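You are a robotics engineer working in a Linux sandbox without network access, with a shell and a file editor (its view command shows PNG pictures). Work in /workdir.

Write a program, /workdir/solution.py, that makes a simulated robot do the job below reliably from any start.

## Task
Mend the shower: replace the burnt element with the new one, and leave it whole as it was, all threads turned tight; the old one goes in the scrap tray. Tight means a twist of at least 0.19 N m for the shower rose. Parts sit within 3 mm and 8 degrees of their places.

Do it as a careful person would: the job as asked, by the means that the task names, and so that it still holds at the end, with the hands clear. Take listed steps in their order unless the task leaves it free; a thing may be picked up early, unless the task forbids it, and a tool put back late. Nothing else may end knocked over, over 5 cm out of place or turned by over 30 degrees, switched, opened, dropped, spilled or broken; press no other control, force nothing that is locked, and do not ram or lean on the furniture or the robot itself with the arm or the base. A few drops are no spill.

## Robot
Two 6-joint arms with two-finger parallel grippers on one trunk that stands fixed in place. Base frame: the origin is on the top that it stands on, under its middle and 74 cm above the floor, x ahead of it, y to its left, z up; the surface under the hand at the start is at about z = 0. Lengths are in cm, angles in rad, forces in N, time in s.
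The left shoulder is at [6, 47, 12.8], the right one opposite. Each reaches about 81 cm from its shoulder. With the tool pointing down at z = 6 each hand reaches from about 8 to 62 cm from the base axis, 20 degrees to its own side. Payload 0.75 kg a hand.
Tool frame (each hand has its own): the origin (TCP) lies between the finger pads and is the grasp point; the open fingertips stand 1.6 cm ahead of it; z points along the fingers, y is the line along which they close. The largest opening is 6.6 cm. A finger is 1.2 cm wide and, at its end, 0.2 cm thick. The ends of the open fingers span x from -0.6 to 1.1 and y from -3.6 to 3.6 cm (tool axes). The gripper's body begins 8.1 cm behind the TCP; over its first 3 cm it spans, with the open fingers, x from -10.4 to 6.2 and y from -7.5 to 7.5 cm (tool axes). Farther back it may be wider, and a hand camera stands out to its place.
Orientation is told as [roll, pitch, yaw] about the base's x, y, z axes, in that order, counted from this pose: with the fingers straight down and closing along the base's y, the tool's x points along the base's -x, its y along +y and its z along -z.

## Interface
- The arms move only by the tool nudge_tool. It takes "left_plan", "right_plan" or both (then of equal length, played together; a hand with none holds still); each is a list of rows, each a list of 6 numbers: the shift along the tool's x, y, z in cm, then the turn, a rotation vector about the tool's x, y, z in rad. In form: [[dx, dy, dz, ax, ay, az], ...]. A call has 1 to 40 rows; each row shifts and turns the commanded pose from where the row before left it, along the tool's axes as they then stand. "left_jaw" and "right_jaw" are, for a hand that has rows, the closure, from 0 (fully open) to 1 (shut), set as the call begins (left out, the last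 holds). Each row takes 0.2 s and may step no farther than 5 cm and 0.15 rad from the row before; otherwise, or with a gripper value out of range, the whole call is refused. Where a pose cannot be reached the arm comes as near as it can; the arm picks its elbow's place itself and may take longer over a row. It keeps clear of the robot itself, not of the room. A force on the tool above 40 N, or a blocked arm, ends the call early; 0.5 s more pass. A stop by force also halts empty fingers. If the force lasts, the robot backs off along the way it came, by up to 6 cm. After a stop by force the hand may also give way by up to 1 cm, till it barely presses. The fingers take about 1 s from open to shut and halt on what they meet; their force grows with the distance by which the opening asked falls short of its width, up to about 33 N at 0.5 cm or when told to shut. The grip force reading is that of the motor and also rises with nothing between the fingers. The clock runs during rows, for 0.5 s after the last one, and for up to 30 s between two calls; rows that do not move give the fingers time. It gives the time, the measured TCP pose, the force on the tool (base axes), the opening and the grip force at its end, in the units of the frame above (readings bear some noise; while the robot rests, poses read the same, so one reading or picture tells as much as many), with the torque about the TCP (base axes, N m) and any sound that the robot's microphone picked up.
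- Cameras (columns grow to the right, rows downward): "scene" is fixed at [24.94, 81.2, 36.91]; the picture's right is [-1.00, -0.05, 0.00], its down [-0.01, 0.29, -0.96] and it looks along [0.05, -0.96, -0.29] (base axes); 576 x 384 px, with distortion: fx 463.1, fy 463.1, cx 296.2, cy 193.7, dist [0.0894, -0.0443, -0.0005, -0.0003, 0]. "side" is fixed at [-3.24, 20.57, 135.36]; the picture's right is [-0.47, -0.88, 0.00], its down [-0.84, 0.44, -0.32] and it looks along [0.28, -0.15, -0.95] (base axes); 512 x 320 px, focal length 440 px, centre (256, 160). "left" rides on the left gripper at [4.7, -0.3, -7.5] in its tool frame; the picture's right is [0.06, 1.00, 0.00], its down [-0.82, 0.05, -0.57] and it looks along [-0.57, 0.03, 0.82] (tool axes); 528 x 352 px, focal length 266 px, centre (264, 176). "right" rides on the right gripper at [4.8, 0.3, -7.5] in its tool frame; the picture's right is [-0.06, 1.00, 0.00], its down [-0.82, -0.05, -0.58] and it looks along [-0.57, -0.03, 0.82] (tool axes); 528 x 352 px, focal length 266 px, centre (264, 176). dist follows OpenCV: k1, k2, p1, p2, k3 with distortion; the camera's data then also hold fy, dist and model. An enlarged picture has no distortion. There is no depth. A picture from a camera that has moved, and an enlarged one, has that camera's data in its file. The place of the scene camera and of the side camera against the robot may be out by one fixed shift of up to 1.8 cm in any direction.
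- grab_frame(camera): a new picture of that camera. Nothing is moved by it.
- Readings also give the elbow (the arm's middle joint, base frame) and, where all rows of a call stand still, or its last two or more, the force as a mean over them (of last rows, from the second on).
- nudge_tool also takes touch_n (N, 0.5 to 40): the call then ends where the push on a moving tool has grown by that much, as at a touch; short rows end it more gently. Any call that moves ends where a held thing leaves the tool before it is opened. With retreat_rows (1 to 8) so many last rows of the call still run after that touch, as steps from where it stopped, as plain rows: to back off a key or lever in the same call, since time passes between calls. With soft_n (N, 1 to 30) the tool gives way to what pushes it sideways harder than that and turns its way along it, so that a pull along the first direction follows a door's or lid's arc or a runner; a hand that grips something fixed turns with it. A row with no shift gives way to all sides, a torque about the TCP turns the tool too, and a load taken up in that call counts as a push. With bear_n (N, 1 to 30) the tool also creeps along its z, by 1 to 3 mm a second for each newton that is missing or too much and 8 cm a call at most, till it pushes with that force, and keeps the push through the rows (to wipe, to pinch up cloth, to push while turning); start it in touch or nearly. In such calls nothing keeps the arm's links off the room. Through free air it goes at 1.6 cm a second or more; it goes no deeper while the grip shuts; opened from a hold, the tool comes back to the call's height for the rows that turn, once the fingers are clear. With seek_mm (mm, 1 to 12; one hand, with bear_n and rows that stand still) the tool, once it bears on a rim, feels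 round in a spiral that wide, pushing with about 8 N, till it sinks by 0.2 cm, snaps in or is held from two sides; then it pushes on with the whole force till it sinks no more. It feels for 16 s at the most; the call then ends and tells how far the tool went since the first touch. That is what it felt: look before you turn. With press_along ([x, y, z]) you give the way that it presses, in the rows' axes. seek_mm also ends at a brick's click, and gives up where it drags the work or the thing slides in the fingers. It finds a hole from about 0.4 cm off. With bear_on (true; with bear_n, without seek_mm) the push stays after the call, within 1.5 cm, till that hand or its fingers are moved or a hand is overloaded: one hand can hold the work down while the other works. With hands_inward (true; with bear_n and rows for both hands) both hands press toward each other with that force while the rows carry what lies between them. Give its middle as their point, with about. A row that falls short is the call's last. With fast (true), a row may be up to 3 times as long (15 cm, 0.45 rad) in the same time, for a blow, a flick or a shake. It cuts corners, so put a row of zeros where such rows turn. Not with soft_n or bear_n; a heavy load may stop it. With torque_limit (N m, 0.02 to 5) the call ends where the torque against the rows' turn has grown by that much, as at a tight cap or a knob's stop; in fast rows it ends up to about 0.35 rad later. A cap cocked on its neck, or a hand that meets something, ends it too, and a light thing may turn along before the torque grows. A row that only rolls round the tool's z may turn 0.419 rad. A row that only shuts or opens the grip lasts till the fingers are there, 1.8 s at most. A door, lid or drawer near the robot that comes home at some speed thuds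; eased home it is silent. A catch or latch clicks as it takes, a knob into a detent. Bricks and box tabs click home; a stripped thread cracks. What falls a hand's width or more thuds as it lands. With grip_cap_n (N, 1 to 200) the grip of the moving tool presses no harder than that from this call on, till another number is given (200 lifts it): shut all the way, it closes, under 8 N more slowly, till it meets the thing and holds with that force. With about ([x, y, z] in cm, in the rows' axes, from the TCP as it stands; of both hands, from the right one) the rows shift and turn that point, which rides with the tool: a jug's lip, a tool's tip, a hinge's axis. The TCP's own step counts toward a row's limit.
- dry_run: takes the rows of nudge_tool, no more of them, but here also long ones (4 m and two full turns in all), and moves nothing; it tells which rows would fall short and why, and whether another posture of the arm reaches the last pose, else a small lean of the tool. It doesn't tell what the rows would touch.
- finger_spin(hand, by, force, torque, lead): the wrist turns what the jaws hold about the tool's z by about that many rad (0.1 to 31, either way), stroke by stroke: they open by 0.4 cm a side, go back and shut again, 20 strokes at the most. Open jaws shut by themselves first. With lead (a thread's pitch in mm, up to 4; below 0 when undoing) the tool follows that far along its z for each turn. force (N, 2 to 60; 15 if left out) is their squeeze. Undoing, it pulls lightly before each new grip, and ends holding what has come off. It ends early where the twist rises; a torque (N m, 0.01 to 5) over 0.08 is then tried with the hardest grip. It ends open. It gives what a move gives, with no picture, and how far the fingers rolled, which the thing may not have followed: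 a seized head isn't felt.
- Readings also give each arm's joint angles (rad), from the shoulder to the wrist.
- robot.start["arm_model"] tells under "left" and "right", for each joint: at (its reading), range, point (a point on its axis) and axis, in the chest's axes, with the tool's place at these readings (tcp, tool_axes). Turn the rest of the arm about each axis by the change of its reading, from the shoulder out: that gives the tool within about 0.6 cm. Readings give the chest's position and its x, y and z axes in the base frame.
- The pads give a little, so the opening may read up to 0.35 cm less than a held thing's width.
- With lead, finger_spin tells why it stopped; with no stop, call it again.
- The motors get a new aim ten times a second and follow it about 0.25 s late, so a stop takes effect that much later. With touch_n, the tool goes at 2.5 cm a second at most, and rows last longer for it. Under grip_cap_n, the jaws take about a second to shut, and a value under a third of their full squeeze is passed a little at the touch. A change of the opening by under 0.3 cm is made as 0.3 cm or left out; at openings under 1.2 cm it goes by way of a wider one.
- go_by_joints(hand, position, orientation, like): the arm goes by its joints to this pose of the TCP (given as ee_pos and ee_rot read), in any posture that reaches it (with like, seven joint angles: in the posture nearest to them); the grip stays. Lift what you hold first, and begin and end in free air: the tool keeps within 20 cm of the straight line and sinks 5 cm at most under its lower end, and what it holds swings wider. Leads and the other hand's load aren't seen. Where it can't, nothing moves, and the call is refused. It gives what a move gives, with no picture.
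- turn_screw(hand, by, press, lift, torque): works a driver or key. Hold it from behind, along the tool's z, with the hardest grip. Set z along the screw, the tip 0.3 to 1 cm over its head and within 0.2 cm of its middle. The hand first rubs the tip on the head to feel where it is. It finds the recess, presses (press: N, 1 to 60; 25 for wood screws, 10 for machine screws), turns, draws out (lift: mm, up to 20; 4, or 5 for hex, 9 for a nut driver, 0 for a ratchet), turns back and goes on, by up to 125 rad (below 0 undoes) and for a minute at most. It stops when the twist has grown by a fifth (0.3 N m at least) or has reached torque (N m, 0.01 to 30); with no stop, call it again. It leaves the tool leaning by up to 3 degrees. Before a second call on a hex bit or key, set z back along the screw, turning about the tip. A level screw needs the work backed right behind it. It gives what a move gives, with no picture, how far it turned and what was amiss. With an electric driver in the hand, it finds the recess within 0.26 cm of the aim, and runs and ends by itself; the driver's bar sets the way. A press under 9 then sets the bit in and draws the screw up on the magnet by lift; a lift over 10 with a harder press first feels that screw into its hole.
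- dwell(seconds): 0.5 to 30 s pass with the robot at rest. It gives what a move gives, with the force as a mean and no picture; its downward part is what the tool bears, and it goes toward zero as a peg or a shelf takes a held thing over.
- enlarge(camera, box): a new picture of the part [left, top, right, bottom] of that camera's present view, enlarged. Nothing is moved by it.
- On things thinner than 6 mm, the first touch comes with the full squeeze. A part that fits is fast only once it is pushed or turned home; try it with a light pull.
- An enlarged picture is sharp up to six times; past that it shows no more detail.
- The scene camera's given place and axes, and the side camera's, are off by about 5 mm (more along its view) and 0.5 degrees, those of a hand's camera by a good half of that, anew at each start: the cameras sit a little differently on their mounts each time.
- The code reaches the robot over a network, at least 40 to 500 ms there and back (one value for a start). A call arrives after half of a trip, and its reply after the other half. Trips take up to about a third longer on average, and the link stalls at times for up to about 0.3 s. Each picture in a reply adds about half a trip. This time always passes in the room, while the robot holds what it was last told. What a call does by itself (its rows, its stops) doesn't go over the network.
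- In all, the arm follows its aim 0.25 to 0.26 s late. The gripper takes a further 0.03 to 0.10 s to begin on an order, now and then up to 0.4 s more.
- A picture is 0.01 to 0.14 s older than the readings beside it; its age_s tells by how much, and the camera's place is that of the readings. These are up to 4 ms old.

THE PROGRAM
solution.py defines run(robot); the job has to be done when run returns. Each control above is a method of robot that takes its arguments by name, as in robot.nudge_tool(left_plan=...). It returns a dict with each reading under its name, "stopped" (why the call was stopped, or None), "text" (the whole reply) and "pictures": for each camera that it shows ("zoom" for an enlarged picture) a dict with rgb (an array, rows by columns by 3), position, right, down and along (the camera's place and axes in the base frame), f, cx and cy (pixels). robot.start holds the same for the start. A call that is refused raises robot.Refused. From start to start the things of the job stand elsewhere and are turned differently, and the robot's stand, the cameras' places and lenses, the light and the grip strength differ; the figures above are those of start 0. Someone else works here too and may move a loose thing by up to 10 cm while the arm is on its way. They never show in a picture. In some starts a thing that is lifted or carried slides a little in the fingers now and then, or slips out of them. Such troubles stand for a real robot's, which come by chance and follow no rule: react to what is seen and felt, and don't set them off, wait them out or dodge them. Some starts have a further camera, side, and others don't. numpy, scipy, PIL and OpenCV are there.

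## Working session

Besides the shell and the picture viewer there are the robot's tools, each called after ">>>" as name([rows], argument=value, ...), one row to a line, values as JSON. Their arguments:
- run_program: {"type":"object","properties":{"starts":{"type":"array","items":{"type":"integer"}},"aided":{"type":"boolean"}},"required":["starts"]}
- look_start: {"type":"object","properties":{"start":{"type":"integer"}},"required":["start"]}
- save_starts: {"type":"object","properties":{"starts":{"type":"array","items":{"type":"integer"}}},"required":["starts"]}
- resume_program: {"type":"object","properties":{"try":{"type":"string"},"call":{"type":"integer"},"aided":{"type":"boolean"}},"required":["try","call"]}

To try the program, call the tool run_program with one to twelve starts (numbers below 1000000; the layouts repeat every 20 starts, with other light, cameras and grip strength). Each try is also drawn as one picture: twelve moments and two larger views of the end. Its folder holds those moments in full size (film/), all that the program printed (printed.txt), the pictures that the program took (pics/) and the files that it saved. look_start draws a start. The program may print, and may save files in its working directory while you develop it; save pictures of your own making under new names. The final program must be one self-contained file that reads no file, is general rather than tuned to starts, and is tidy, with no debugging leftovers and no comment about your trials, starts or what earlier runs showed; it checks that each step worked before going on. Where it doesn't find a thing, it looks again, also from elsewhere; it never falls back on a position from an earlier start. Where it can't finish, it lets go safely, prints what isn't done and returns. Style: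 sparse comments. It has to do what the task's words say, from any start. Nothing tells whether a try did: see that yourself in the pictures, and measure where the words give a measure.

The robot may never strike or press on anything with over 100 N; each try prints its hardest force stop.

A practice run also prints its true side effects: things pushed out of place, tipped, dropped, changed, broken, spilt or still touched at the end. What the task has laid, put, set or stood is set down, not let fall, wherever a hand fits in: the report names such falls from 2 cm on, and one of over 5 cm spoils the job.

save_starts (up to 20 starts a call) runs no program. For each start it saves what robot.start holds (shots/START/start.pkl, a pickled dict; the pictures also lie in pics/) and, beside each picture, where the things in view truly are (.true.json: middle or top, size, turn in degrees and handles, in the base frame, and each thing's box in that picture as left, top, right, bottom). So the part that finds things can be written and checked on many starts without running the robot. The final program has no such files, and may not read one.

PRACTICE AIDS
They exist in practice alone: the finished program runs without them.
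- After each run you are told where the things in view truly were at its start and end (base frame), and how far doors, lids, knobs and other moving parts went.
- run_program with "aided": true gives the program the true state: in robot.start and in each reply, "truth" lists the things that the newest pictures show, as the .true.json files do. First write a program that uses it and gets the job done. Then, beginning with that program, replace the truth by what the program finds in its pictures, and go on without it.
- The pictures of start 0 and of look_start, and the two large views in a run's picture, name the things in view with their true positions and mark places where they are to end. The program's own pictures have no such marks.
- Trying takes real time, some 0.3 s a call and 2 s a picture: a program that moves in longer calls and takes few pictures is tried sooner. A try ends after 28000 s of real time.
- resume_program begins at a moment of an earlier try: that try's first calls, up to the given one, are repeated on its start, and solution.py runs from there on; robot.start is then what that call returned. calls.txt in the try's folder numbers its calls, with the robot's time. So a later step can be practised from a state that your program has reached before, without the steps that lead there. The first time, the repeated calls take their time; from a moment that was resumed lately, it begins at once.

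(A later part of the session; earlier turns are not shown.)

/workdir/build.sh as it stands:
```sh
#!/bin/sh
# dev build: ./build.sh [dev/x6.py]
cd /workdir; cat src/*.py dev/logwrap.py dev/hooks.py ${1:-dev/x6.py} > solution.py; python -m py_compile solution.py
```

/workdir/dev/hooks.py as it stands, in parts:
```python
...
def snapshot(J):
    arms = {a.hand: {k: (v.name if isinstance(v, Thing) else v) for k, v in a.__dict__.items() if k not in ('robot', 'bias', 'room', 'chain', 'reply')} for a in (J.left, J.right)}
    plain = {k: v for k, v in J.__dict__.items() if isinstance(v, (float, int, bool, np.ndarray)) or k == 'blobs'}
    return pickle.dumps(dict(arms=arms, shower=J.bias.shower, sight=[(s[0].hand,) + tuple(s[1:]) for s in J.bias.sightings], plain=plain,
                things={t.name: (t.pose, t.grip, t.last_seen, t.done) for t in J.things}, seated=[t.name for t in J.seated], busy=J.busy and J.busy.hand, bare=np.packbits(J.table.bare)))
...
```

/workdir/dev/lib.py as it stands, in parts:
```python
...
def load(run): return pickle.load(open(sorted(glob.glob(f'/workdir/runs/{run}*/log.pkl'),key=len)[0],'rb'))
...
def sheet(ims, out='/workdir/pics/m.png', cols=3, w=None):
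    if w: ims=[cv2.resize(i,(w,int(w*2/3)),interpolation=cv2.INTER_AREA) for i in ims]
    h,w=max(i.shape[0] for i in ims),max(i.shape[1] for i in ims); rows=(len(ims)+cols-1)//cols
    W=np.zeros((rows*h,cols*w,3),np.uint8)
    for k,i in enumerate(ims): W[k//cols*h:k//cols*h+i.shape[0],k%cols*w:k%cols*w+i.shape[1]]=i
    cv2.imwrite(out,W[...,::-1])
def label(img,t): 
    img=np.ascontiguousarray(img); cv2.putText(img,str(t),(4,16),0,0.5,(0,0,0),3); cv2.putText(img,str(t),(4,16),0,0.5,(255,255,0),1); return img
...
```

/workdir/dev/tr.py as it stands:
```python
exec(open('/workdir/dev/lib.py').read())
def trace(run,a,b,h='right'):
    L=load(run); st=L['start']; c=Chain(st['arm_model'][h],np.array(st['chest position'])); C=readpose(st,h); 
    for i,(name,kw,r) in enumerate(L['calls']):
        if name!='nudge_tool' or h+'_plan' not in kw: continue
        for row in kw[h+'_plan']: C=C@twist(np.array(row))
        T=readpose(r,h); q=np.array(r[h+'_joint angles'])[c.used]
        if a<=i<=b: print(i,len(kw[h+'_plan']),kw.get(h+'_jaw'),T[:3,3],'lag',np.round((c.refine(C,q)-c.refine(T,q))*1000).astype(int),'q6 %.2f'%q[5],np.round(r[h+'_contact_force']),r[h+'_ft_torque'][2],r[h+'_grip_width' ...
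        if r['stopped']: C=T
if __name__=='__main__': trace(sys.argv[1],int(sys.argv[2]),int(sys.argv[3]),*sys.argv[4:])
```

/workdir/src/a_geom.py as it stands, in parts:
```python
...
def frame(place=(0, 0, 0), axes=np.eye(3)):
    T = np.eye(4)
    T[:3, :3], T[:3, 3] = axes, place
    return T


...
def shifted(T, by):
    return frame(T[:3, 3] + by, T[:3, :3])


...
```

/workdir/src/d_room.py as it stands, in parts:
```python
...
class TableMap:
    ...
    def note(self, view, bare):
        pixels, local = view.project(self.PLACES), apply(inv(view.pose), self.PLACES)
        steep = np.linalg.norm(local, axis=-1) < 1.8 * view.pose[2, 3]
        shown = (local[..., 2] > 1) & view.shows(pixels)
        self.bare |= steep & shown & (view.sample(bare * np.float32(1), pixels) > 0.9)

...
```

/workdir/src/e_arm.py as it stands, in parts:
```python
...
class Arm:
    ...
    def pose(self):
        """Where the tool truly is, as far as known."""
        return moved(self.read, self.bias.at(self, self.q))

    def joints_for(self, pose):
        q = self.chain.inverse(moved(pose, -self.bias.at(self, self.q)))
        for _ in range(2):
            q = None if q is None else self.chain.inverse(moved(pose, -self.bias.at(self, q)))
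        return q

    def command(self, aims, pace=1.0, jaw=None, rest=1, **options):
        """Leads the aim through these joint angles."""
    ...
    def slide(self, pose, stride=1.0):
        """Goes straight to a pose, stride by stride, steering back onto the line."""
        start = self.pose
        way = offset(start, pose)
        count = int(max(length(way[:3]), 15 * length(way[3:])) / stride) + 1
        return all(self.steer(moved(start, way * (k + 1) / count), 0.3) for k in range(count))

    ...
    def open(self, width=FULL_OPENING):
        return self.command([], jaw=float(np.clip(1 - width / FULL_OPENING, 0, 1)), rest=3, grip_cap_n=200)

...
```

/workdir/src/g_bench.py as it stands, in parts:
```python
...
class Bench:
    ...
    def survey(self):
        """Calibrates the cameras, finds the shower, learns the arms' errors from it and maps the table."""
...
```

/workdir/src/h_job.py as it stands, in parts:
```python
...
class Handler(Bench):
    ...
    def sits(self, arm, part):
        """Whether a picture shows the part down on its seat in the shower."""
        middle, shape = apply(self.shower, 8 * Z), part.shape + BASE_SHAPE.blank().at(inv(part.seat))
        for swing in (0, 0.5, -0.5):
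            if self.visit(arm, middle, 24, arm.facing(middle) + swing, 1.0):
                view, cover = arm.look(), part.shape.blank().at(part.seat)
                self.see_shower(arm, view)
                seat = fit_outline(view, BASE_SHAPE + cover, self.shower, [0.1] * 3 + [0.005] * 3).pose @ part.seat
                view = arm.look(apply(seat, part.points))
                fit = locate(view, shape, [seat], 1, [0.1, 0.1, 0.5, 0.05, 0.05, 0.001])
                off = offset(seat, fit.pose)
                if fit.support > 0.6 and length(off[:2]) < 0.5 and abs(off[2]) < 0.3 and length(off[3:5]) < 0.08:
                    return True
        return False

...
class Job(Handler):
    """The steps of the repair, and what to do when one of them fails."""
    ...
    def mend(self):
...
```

```bash
cd /workdir && for s in 634 623 628 639; do echo == $s; grep -B4 -A5 TROUBLE runs/058_start$s/trace.txt | cut -c1-150; done; echo; echo == 057/614; sed -n 22,76p runs/057_start614/trace.txt | cut -c1-150; python3 dev/tr.py 057_start614 78 89 | cut -c1-170
```

```text
== 634
261 < sits 1.0 
261 > stand_up cup
261 > take right cup 
263 spot cup sup 0.09 n 144 at [ 39.82 -28.52   0.57] off [-0.794  1.9    0.536 -0.002  0.004 -0.001]
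263 TROUBLE lost the cup
263 > free_hands
263 > regain cup
263 > find cup
263 > inspect cup  
265 spot cup sup 0.41 n 68 at [ 38.72 -21.98   1.84] off 
== 623
198 < inspect 1.0 
198 > pick_lying right new element 
198 > take right new element  
201 spot new element sup 0.00 n 0 at [20.33  3.02  0.55] off [-1.048 -0.582 -0.399 -0.061 -0.08   0.003]
201 TROUBLE lost the new element
201 > free_hands
201 > regain new element
201 > find new element
201 > inspect new element  
204 spot new element sup 0.54 n 104 at [25.84  1.77  3.11] off 
== 628
351 < sits 1.0 
351 > stand_up rose
351 > take right rose 
353 spot rose sup 0.14 n 116 at [ 36.7  -36.97   0.16] off [ 0.02  -0.821  0.221 -0.003 -0.002 -0.   ]
353 TROUBLE lost the rose
353 > free_hands
353 > regain rose
353 > find rose
353 > inspect rose  
355 spot rose sup 0.34 n 79 at [ 31.35 -37.07  -0.78] off 
== 639
293 < sits 1.0 
293 > stand_up cup
293 > take right cup 
295 spot cup sup 0.08 n 143 at [ 25.24 -18.39   0.7 ] off [ 1.663  0.221  0.691 -0.006  0.002 -0.   ]
295 TROUBLE lost the cup
295 > free_hands
295 > regain cup
295 > find cup
295 > inspect cup  
297 spot cup sup 0.30 n 144 at [ 30.38 -14.68   2.2 ] off 

== 057/614
48 > take_rose_off
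50 see_shower  sup 0.93 n 156 at [27.2  -5.35 -0.11] off [ 0.025  0.127 -0.107 -0.001 -0.001 -0.   ]
54 see_shower  sup 0.92 n 134 at [27.18 -5.51 -0.06] off [ 0.004 -0.035 -0.064 -0.001 -0.    -0.001]
54 > grip_rose right 
62 > grip_rose right 
69 > grip_rose right 
76 > grip_rose right 
82 > pull right 
83 < pull 1.0 
86 > check_grip right
87 check_grip rose sup 0.97 n 90 at [27.36 -5.09 11.02] off [ 0.141  0.149  0.063 -0.01  -0.004 -0.   ]
87 < check_grip 1.0 [-0.263 -0.017  6.877 -2.279 -2.154 -0.   ]
88 !! right stopped in row 3 (right hand): the held thing left the tool; the commanded pose is now the measured one  [ 5.4 11.1  5.9] 0.0
88 TROUBLE lost the rose
88 > free_hands
88 > let_go right 
94 > regain rose
94 > find rose
94 > inspect rose  
96 spot rose sup 0.88 n 144 at [27.2  -5.42  8.09] off 
96 spot rose sup 0.36 n 83 at [27.87 -7.31 13.6 ] off 
96 spot rose sup 0.31 n 90 at [27.53 -7.28 12.83] off 
96 spot rose sup 0.43 n 65 at [27.08 -8.15 14.67] off 
97 < inspect 1.0 
97 > take_rose_off
99 see_shower  sup 0.89 n 161 at [27.11 -5.43 -0.02] off [-0.061  0.044 -0.019 -0.001  0.001  0.002]
104 see_shower  sup 0.91 n 135 at [27.21 -5.48 -0.04] off [ 0.036 -0.002 -0.04  -0.002 -0.001 -0.   ]
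104 > grip_rose right 
110 !! right stopped in row 14 (right hand): the held thing left the tool; the commanded pose is now the measured one  [-4.1 -9.4 -3.7] 0.0
110 TROUBLE lost the rose
110 > free_hands
110 > let_go right 
116 > regain rose
116 > find rose
116 > inspect rose  
118 spot rose sup 0.92 n 143 at [27.22 -5.46  8.04] off 
118 spot rose sup 0.39 n 83 at [25.88 -8.28 13.65] off 
118 spot rose sup 0.35 n 92 at [27.65 -7.14 12.45] off 
118 spot rose sup 0.41 n 66 at [27.12 -8.09 14.5 ] off 
119 < inspect 1.0 
119 > take_rose_off
121 see_shower  sup 0.94 n 158 at [27.22 -5.52 -0.02] off [ 0.049 -0.041 -0.02  -0.001 -0.001  0.002]
126 see_shower  sup 0.91 n 137 at [27.19 -5.48 -0.05] off [ 0.024 -0.008 -0.054 -0.001 -0.001  0.001]
126 > grip_rose right 
130 > pull right 
132 < pull 1.0 
135 > check_grip right
136 check_grip rose sup 0.98 n 90 at [27.37 -5.1  10.76] off [ 0.102  0.268 -0.034 -0.007  0.01  -0.   ]
136 < check_grip 1.0 [-0.39  -0.022  6.89  -2.279 -2.158 -0.002]
142 > park right
142 > set_down right 
143 > check_grip right
144 check_grip rose sup 0.98 n 93 at [ 27.33 -26.02   2.86] off [-0.     0.005  0.003  0.001 -0.    -0.   ]
144 < check_grip 1.0 [-0.395 -0.019  6.887 -2.279 -2.158 -0.003]
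148 > let_go right 
78 3 None [26.39 -5.29 15.08] lag [ 0  9  5  1  1 -5] q6 2.71 [-4. -3.  1.] -0.06 6.6  
79 6 1.0 [26.37 -5.38 15.01] lag [ 1  8  4  2 -2 -4] q6 2.71 [-2. -3.  5.] 0.0 5.38  
80 40 None [26.44 -5.38 15.04] lag [  2   8   6   3  -3 -14] q6 -2.69 [ 4.  8. 11.] -0.07 5.35  
81 1 None [26.44 -5.38 15.04] lag [  1   9   5   3  -2 -10] q6 -2.69 [ 5.  9. 12.] -0.03 5.35  
82 6 None [26.46 -5.32 15.62] lag [  1 -16   2   3  -5  -7] q6 -2.69 [-4. -8. -8.] 0.0 5.35  
83 3 None [26.44 -5.19 16.64] lag [  1 -27   2   3  -6  -2] q6 -2.69 [-2. -3. -8.] -0.03 5.35  
84 3 None [26.43 -5.22 17.5 ] lag [ -1 -27 -12   0   7  -2] q6 -2.69 [  0.   2. -10.] -0.06 5.35  
85 22 None [26.51 -5.19 18.01] lag [  0 -24   1   1  -4  -1] q6 -0.00 [ 3.  7. -2.] 0.02 5.35  
87 3 None [26.63 -5.23 19.07] lag [  2 -22  -6   3   2  -4] q6 -0.01 [ 5. 11.  6.] 0.02 0.0  stopped in row 3 (right hand): the held thing left the tool; the commanded po
88 3 1.0 [26.63 -5.24 19.05] lag [ 0  0 -1  0  1  0] q6 -0.01 [ 5. 10.  5.] -0.01 0.0  
89 3 None [26.64 -5.18 20.53] lag [-1  1 -3  0 -3  3] q6 -0.01 [ -8. -14.  -9.] -0.04 0.0  
```

```bash
cd /workdir && cat > dev/s8.py <<'EOF'
exec(open('/workdir/dev/lib.py').read())
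rows=[]
for d in sorted(glob.glob('/workdir/runs/058_*')):
    L=load(os.path.basename(d))
    for n in L['notes']:
        for f in n.get('fits',[]):
            if f[0]=='sits' and f[1]=='new element':
                pic=list(L['calls'][n['n']-1][2]['pictures'].values())[0]; img=pic['rgb'].copy()
                for p in f[4]:
                    if 0<=p[0]<img.shape[1] and 0<=p[1]<img.shape[0]: cv2.circle(img,(int(p[0]),int(p[1])),1,(255,0,255),-1)
                rows.append((f[3],label(img,'%s #%d %.2f'%(d[-3:],n['n'],f[3]))))
rows.sort(key=lambda r:r[0]); print([round(r[0],2) for r in rows])
sheet([r[1] for r in rows[33:39]],out='/tmp/m2.png',cols=3)
EOF
python3 dev/s8.py; grep -h "sits new element" runs/058_*/trace.txt | sort -k6 -n | sed -n 30,40p | cut -c1-130
```

```text
[0.11, 0.12, 0.12, 0.17, 0.17, 0.18, 0.18, 0.18, 0.18, 0.19, 0.21, 0.22, 0.22, 0.23, 0.23, 0.26, 0.26, 0.26, 0.26, 0.27, 0.31, 0.31, 0.32, 0.32, 0.32, 0.32, 0.33, 0.33, 0.35, 0.38, 0.4, 0.43, 0.43, 0.44, 0.44, 0.5, 0.66, 0.68, 0.69, 0.72, 0.73, 0.75, 0.75, 0.75, 0.76, 0.76, 0.76, 0.77, 0.8, 0.81]
191 sits new element sup 0.38 n 71 at [30.69 -9.44  9.61] off [-0.506  0.521  0.847 -0.001  0.013 -0.   ]
199 sits new element sup 0.40 n 67 at [28.29 -4.97  9.55] off [ 1.057  0.427  0.783 -0.018 -0.006  0.   ]
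191 sits new element sup 0.43 n 77 at [ 37.04 -14.09   9.16] off [-0.021  0.779  0.396  0.026 -0.021 -0.   ]
200 sits new element sup 0.43 n 70 at [27.06 -4.94  9.53] off [-0.134  0.479  0.756 -0.024  0.016 -0.   ]
191 sits new element sup 0.44 n 73 at [36.67 -4.65  8.96] off [-0.516  0.156  0.186 -0.005 -0.003  0.   ]
196 sits new element sup 0.44 n 70 at [ 25.97 -14.31   9.72] off [-0.359  0.514  0.964 -0.002 -0.013  0.   ]
191 sits new element sup 0.50 n 70 at [28.09 -9.97  8.66] off [ 1.042 -0.166 -0.118 -0.037 -0.015  0.   ]
301 sits new element sup 0.66 n 76 at [ 36.38 -15.06   8.79] off [-0.028  0.021  0.017  0.011 -0.001  0.   ]
278 sits new element sup 0.68 n 73 at [27.01 -9.82  8.8 ] off [-0.056  0.003  0.027  0.019  0.003 -0.   ]
293 sits new element sup 0.69 n 75 at [36.79 -5.31  8.79] off [-0.071  0.008  0.04   0.016 -0.    -0.   ]
325 sits new element sup 0.72 n 75 at [37.15 -4.81  8.81] off [-0.063  0.017  0.039  0.02   0.    -0.   ]
```

View /tmp/m2.png

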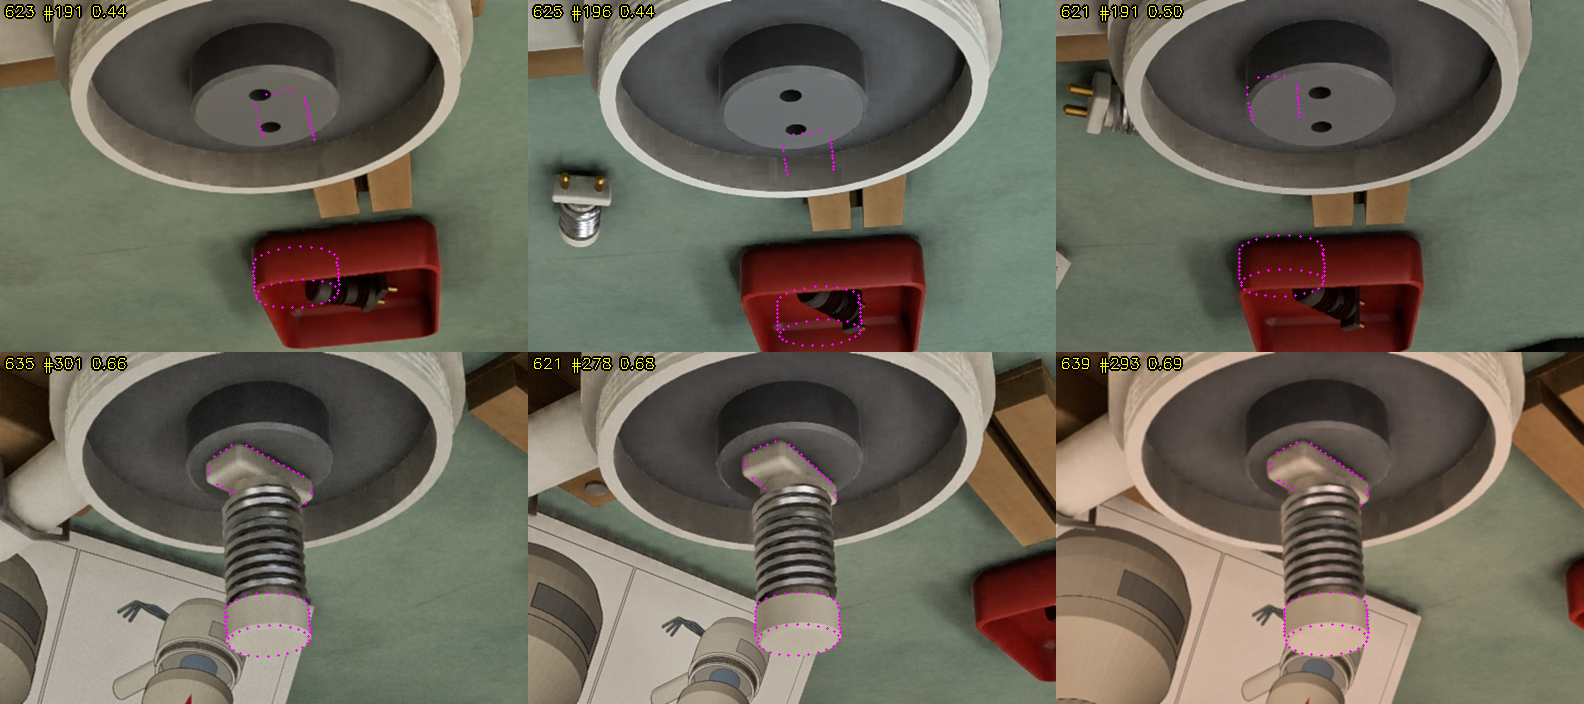

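```bash
cd /workdir && sed -i 's/if fit.support > 0.6 and length(off\[:2\]) < 0.5 and abs(off\[2\]) < 0.3 and length(off\[3:5\]) < 0.08:/if fit.support > 0.5 and length(off[:3]) < 0.3 and length(off[3:5]) < 0.08:/' src/h_job.py && grep -n "length(off\[:3\])" src/h_job.py && cat > dev/x15.py <<'EOF'
# knocks the seated element (heard / unheard), or fakes a pop
def explore(robot):
    import os
    k=0
    while True:
        try: os.mkdir(f'/tmp/inj15_{k}'); break
        except FileExistsError: k+=1
    kind=['knock','knock unheard','fake pop cup in hand','fake pop rose in hand'][k%4]; print('scenario',kind)
    J=Job(robot); a=J.right; once=[]
    def hook(name,before):
        f=getattr(J,name)
        def g(*args):
            if not once and (name!='enter' or a.held is J.cup): once.append(1); before(); print('injected at',len(robot.calls),J.room.sound)
            return f(*args)
        setattr(J,name,g)
    def knock():
        p=a.pose@frame(4*Z); a.slide(p); a.command([a.aim+a.joints_for(p@frame(-7*a.pose[1,1]*Y))-a.q]); a.slide(shifted(a.pose,5*Z),2)
        print('heard',J.room.sound)
        if 'unheard' in kind: J.room.sound='snap'
    def fake(): J.room.sound='pop'
    if 'knock' in kind: hook('put_cup_back',knock)
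    else: hook('enter' if 'cup' in kind else 'start_thread',fake)
    try: J.survey(); J.mend()
    except Trouble as t:
        print('GAVE UP', len(robot.calls), t); robot.note(snap=snapshot(J), step='trouble')
EOF
rm -rf /tmp/inj15_*; ./build.sh dev/x15.py
```

```text
282:                if fit.support > 0.5 and length(off[:3]) < 0.3 and length(off[3:5]) < 0.08:
```

>>> run_program(starts=[814,802,803,801,810,817,805,812], aided=true)

```text
start 814: the program ran to its end; ended at 908 s after 560 calls; force stops 0; side effects: none; picture: runs/059_start814/film.png
truly, at the start (base frame, cm): new element middle [12.2, -5.7, 1.0], turned 169.0 degrees; shower rose middle [26.5, -5.0, 11.1], turned -90.0 degrees; shower scrap top [26.5, 28.0, 0.4], turned -90.0 degrees; slotted block middle [25.0, 12.0, 0.8], turned -90.0 degrees; scrap tray middle [26.5, 28.0, 1.5], turned -90.0 degrees; shower leaflet middle [55.5, -1.6, 13.3], turned -90.0 degrees
truly, at the end (base frame, cm): new element middle [26.5, -5.0, 10.5], turned 89.0 degrees; shower rose middle [26.5, -5.0, 11.1], turned 86.0 degrees; burnt element middle [26.5, 29.2, 1.6], turned 145.0 degrees; shower scrap top [26.5, 28.0, 0.4], turned -90.0 degrees; scrap tray middle [26.5, 28.0, 1.5], turned -90.0 degrees; slotted block middle [25.0, 12.0, 0.8], turned -90.0 degrees
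scenario knock
heard pop
injected at 285 pop
trouble: lost the new element 285
real 622 s

start 802: the program ran to its end; ended at 906 s after 552 calls; force stops 0; side effects: none; picture: runs/059_start802/film.png
truly, at the start (base frame, cm): new element middle [21.1, -10.2, 1.0], turned 51.0 degrees; shower rose middle [36.5, -15.0, 11.1], turned -90.0 degrees; shower scrap top [36.5, 18.0, 0.4], turned -90.0 degrees; shower leaflet middle [65.7, -21.7, 13.3], turned -88.0 degrees; scrap tray middle [36.5, 18.0, 1.5], turned -90.0 degrees; slotted block middle [35.0, 2.0, 0.8], turned -90.0 degrees
truly, at the end (base frame, cm): new element middle [36.5, -15.0, 10.5], turned 89.0 degrees; shower rose middle [36.5, -15.0, 11.1], turned 78.0 degrees; burnt element middle [37.4, 18.3, 1.4], turned -141.0 degrees; shower scrap top [36.5, 18.0, 0.4], turned -90.0 degrees; scrap tray middle [36.5, 18.0, 1.5], turned -90.0 degrees; slotted block middle [35.0, 2.0, 0.8], turned -90.0 degrees
scenario knock
heard pop
injected at 314 pop
trouble: lost the new element 314
real 602 s

start 803: the program ran to its end; ended at 884 s after 540 calls; force stops 0; side effects: none; picture: runs/059_start803/film.png
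truly, at the start (base frame, cm): new element middle [19.6, 2.2, 1.0], turned -38.0 degrees; shower rose middle [36.5, -5.0, 11.1], turned -90.0 degrees; shower scrap top [36.5, 28.0, 0.4], turned -90.0 degrees; slotted block middle [35.0, 12.0, 0.8], turned -90.0 degrees; scrap tray middle [36.5, 28.0, 1.5], turned -90.0 degrees; shower leaflet middle [64.4, 1.3, 13.3], turned -99.0 degrees
truly, at the end (base frame, cm): new element middle [36.5, -5.0, 10.5], turned 89.0 degrees; shower rose middle [36.5, -5.0, 11.1], turned 53.0 degrees; burnt element middle [37.2, 28.3, 1.4], turned -126.0 degrees; shower scrap top [36.5, 28.0, 0.4], turned -90.0 degrees; scrap tray middle [36.5, 28.0, 1.5], turned -90.0 degrees; slotted block middle [35.0, 12.0, 0.8], turned -90.0 degrees
scenario fake pop rose in hand
injected at 320 pop
trouble: lost the cup 321
trouble: lost the rose 447
real 586 s

start 801: the program ran to its end; ended at 678 s after 429 calls; force stops 1, the hardest at 41 N; side effects: none; picture: runs/059_start801/film.png
truly, at the start (base frame, cm): new element middle [33.7, 2.2, 1.0], turned -113.0 degrees; shower rose middle [26.5, -10.0, 11.1], turned -90.0 degrees; shower scrap top [26.5, 23.0, 0.4], turned -90.0 degrees; slotted block middle [25.0, 7.0, 0.8], turned -90.0 degrees; scrap tray middle [26.5, 23.0, 1.5], turned -90.0 degrees; shower leaflet middle [53.6, -1.3, 13.3], turned -81.0 degrees
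truly, at the end (base frame, cm): new element middle [26.5, -10.0, 10.6], turned 90.0 degrees; heating cup middle [26.5, -10.0, 10.7], turned -90.0 degrees; shower rose middle [26.5, -10.0, 11.1], turned -61.0 degrees; burnt element middle [27.0, 23.4, 1.4], turned -143.0 degrees; shower scrap top [26.5, 23.0, 0.4], turned -90.0 degrees; scrap tray middle [26.5, 23.0, 1.5], turned -90.0 degrees; slotted block middle [25.0, 7.0, 0.8], turned -90.0 degrees
scenario knock unheard
heard pop
injected at 280 snap
real 467 s

start 810: the program ran to its end; ended at 880 s after 523 calls; force stops 0; side effects: none; picture: runs/059_start810/film.png
truly, at the start (base frame, cm): new element middle [16.1, -8.9, 1.0], turned 127.0 degrees; shower rose middle [31.5, -10.0, 11.1], turned -90.0 degrees; shower scrap top [31.5, 23.0, 0.4], turned -90.0 degrees; slotted block middle [30.0, 7.0, 0.8], turned -90.0 degrees; scrap tray middle [31.5, 23.0, 1.5], turned -90.0 degrees; shower leaflet middle [56.6, -14.6, 13.3], turned -98.0 degrees
truly, at the end (base frame, cm): new element middle [31.5, -10.0, 10.5], turned 89.0 degrees; shower rose middle [31.5, -10.0, 11.1], turned 77.0 degrees; burnt element middle [31.0, 23.0, 1.6], turned 139.0 degrees; shower scrap top [31.5, 23.0, 0.4], turned -90.0 degrees; scrap tray middle [31.5, 23.0, 1.5], turned -90.0 degrees; slotted block middle [30.0, 7.0, 0.8], turned -90.0 degrees; shower leaflet middle [56.6, -14.6, 13.3], turned -98.0 degrees
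scenario fake pop cup in hand
injected at 281 pop
trouble: lost the new element 282
real 584 s

start 817: the program ran to its end; ended at 898 s after 541 calls; force stops 0; side effects: none; picture: runs/059_start817/film.png
truly, at the start (base frame, cm): new element middle [25.1, -4.9, 1.0], turned -112.0 degrees; shower rose middle [36.5, -10.0, 11.1], turned -90.0 degrees; shower scrap top [36.5, 23.0, 0.4], turned -90.0 degrees; slotted block middle [35.0, 7.0, 0.8], turned -90.0 degrees; scrap tray middle [36.5, 23.0, 1.5], turned -90.0 degrees; shower leaflet middle [62.2, -21.1, 13.3], turned -98.0 degrees
truly, at the end (base frame, cm): new element middle [36.5, -10.0, 10.5], turned 91.0 degrees; shower rose middle [36.5, -10.0, 11.1], turned 103.0 degrees; burnt element middle [36.2, 22.7, 1.6], turned 146.0 degrees; shower scrap top [36.5, 23.0, 0.4], turned -90.0 degrees; scrap tray middle [36.5, 23.0, 1.5], turned -90.0 degrees; slotted block middle [35.0, 7.0, 0.8], turned -90.0 degrees; shower leaflet middle [62.2, -21.1, 13.3], turned -98.0 degrees
scenario fake pop rose in hand
injected at 336 pop
trouble: lost the cup 337
real 588 s

start 805: the program ran to its end; ended at 705 s after 440 calls; force stops 0; side effects: none; picture: runs/059_start805/film.png
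truly, at the start (base frame, cm): new element middle [37.8, 3.8, 1.0], turned 161.0 degrees; shower rose middle [26.5, -15.0, 11.1], turned -90.0 degrees; shower scrap top [26.5, 18.0, 0.4], turned -90.0 degrees; slotted block middle [25.0, 2.0, 0.8], turned -90.0 degrees; scrap tray middle [26.5, 18.0, 1.5], turned -90.0 degrees; shower leaflet middle [55.6, -11.2, 13.3], turned -86.0 degrees
truly, at the end (base frame, cm): new element middle [26.5, -15.0, 10.5], turned 90.0 degrees; shower rose middle [26.5, -15.0, 11.1], turned 101.0 degrees; burnt element middle [27.6, 18.1, 1.4], turned -154.0 degrees; shower scrap top [26.5, 18.0, 0.4], turned -90.0 degrees; scrap tray middle [26.5, 18.0, 1.5], turned -90.0 degrees; slotted block middle [25.0, 2.0, 0.8], turned -90.0 degrees; shower leaflet middle [55.6, -11.2, 13.3], turned -86.0 degrees
scenario knock unheard
heard snap
injected at 281 snap
real 501 s

start 812: the program ran to its end; ended at 954 s after 565 calls; force stops 0; side effects: none; picture: runs/059_start812/film.png
truly, at the start (base frame, cm): new element middle [26.9, 2.0, 1.0], turned 38.0 degrees; shower rose middle [36.5, -10.0, 11.1], turned -90.0 degrees; shower scrap top [36.5, 23.0, 0.4], turned -90.0 degrees; slotted block middle [35.0, 7.0, 0.8], turned -90.0 degrees; scrap tray middle [36.5, 23.0, 1.5], turned -90.0 degrees; shower leaflet middle [63.5, -13.7, 13.3], turned -100.0 degrees
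truly, at the end (base frame, cm): new element middle [36.5, -10.0, 10.5], turned 90.0 degrees; heating cup middle [36.5, -10.0, 10.7], turned -92.0 degrees; shower rose middle [36.5, -10.0, 11.1], turned 79.0 degrees; burnt element middle [37.4, 23.4, 1.4], turned -125.0 degrees; shower scrap top [36.5, 23.0, 0.4], turned -90.0 degrees; scrap tray middle [36.5, 23.0, 1.5], turned -90.0 degrees; slotted block middle [35.0, 7.0, 0.8], turned -90.0 degrees
scenario fake pop cup in hand
trouble: lost the new element 216
injected at 327 pop
trouble: lost the new element 328
real 610 s
```

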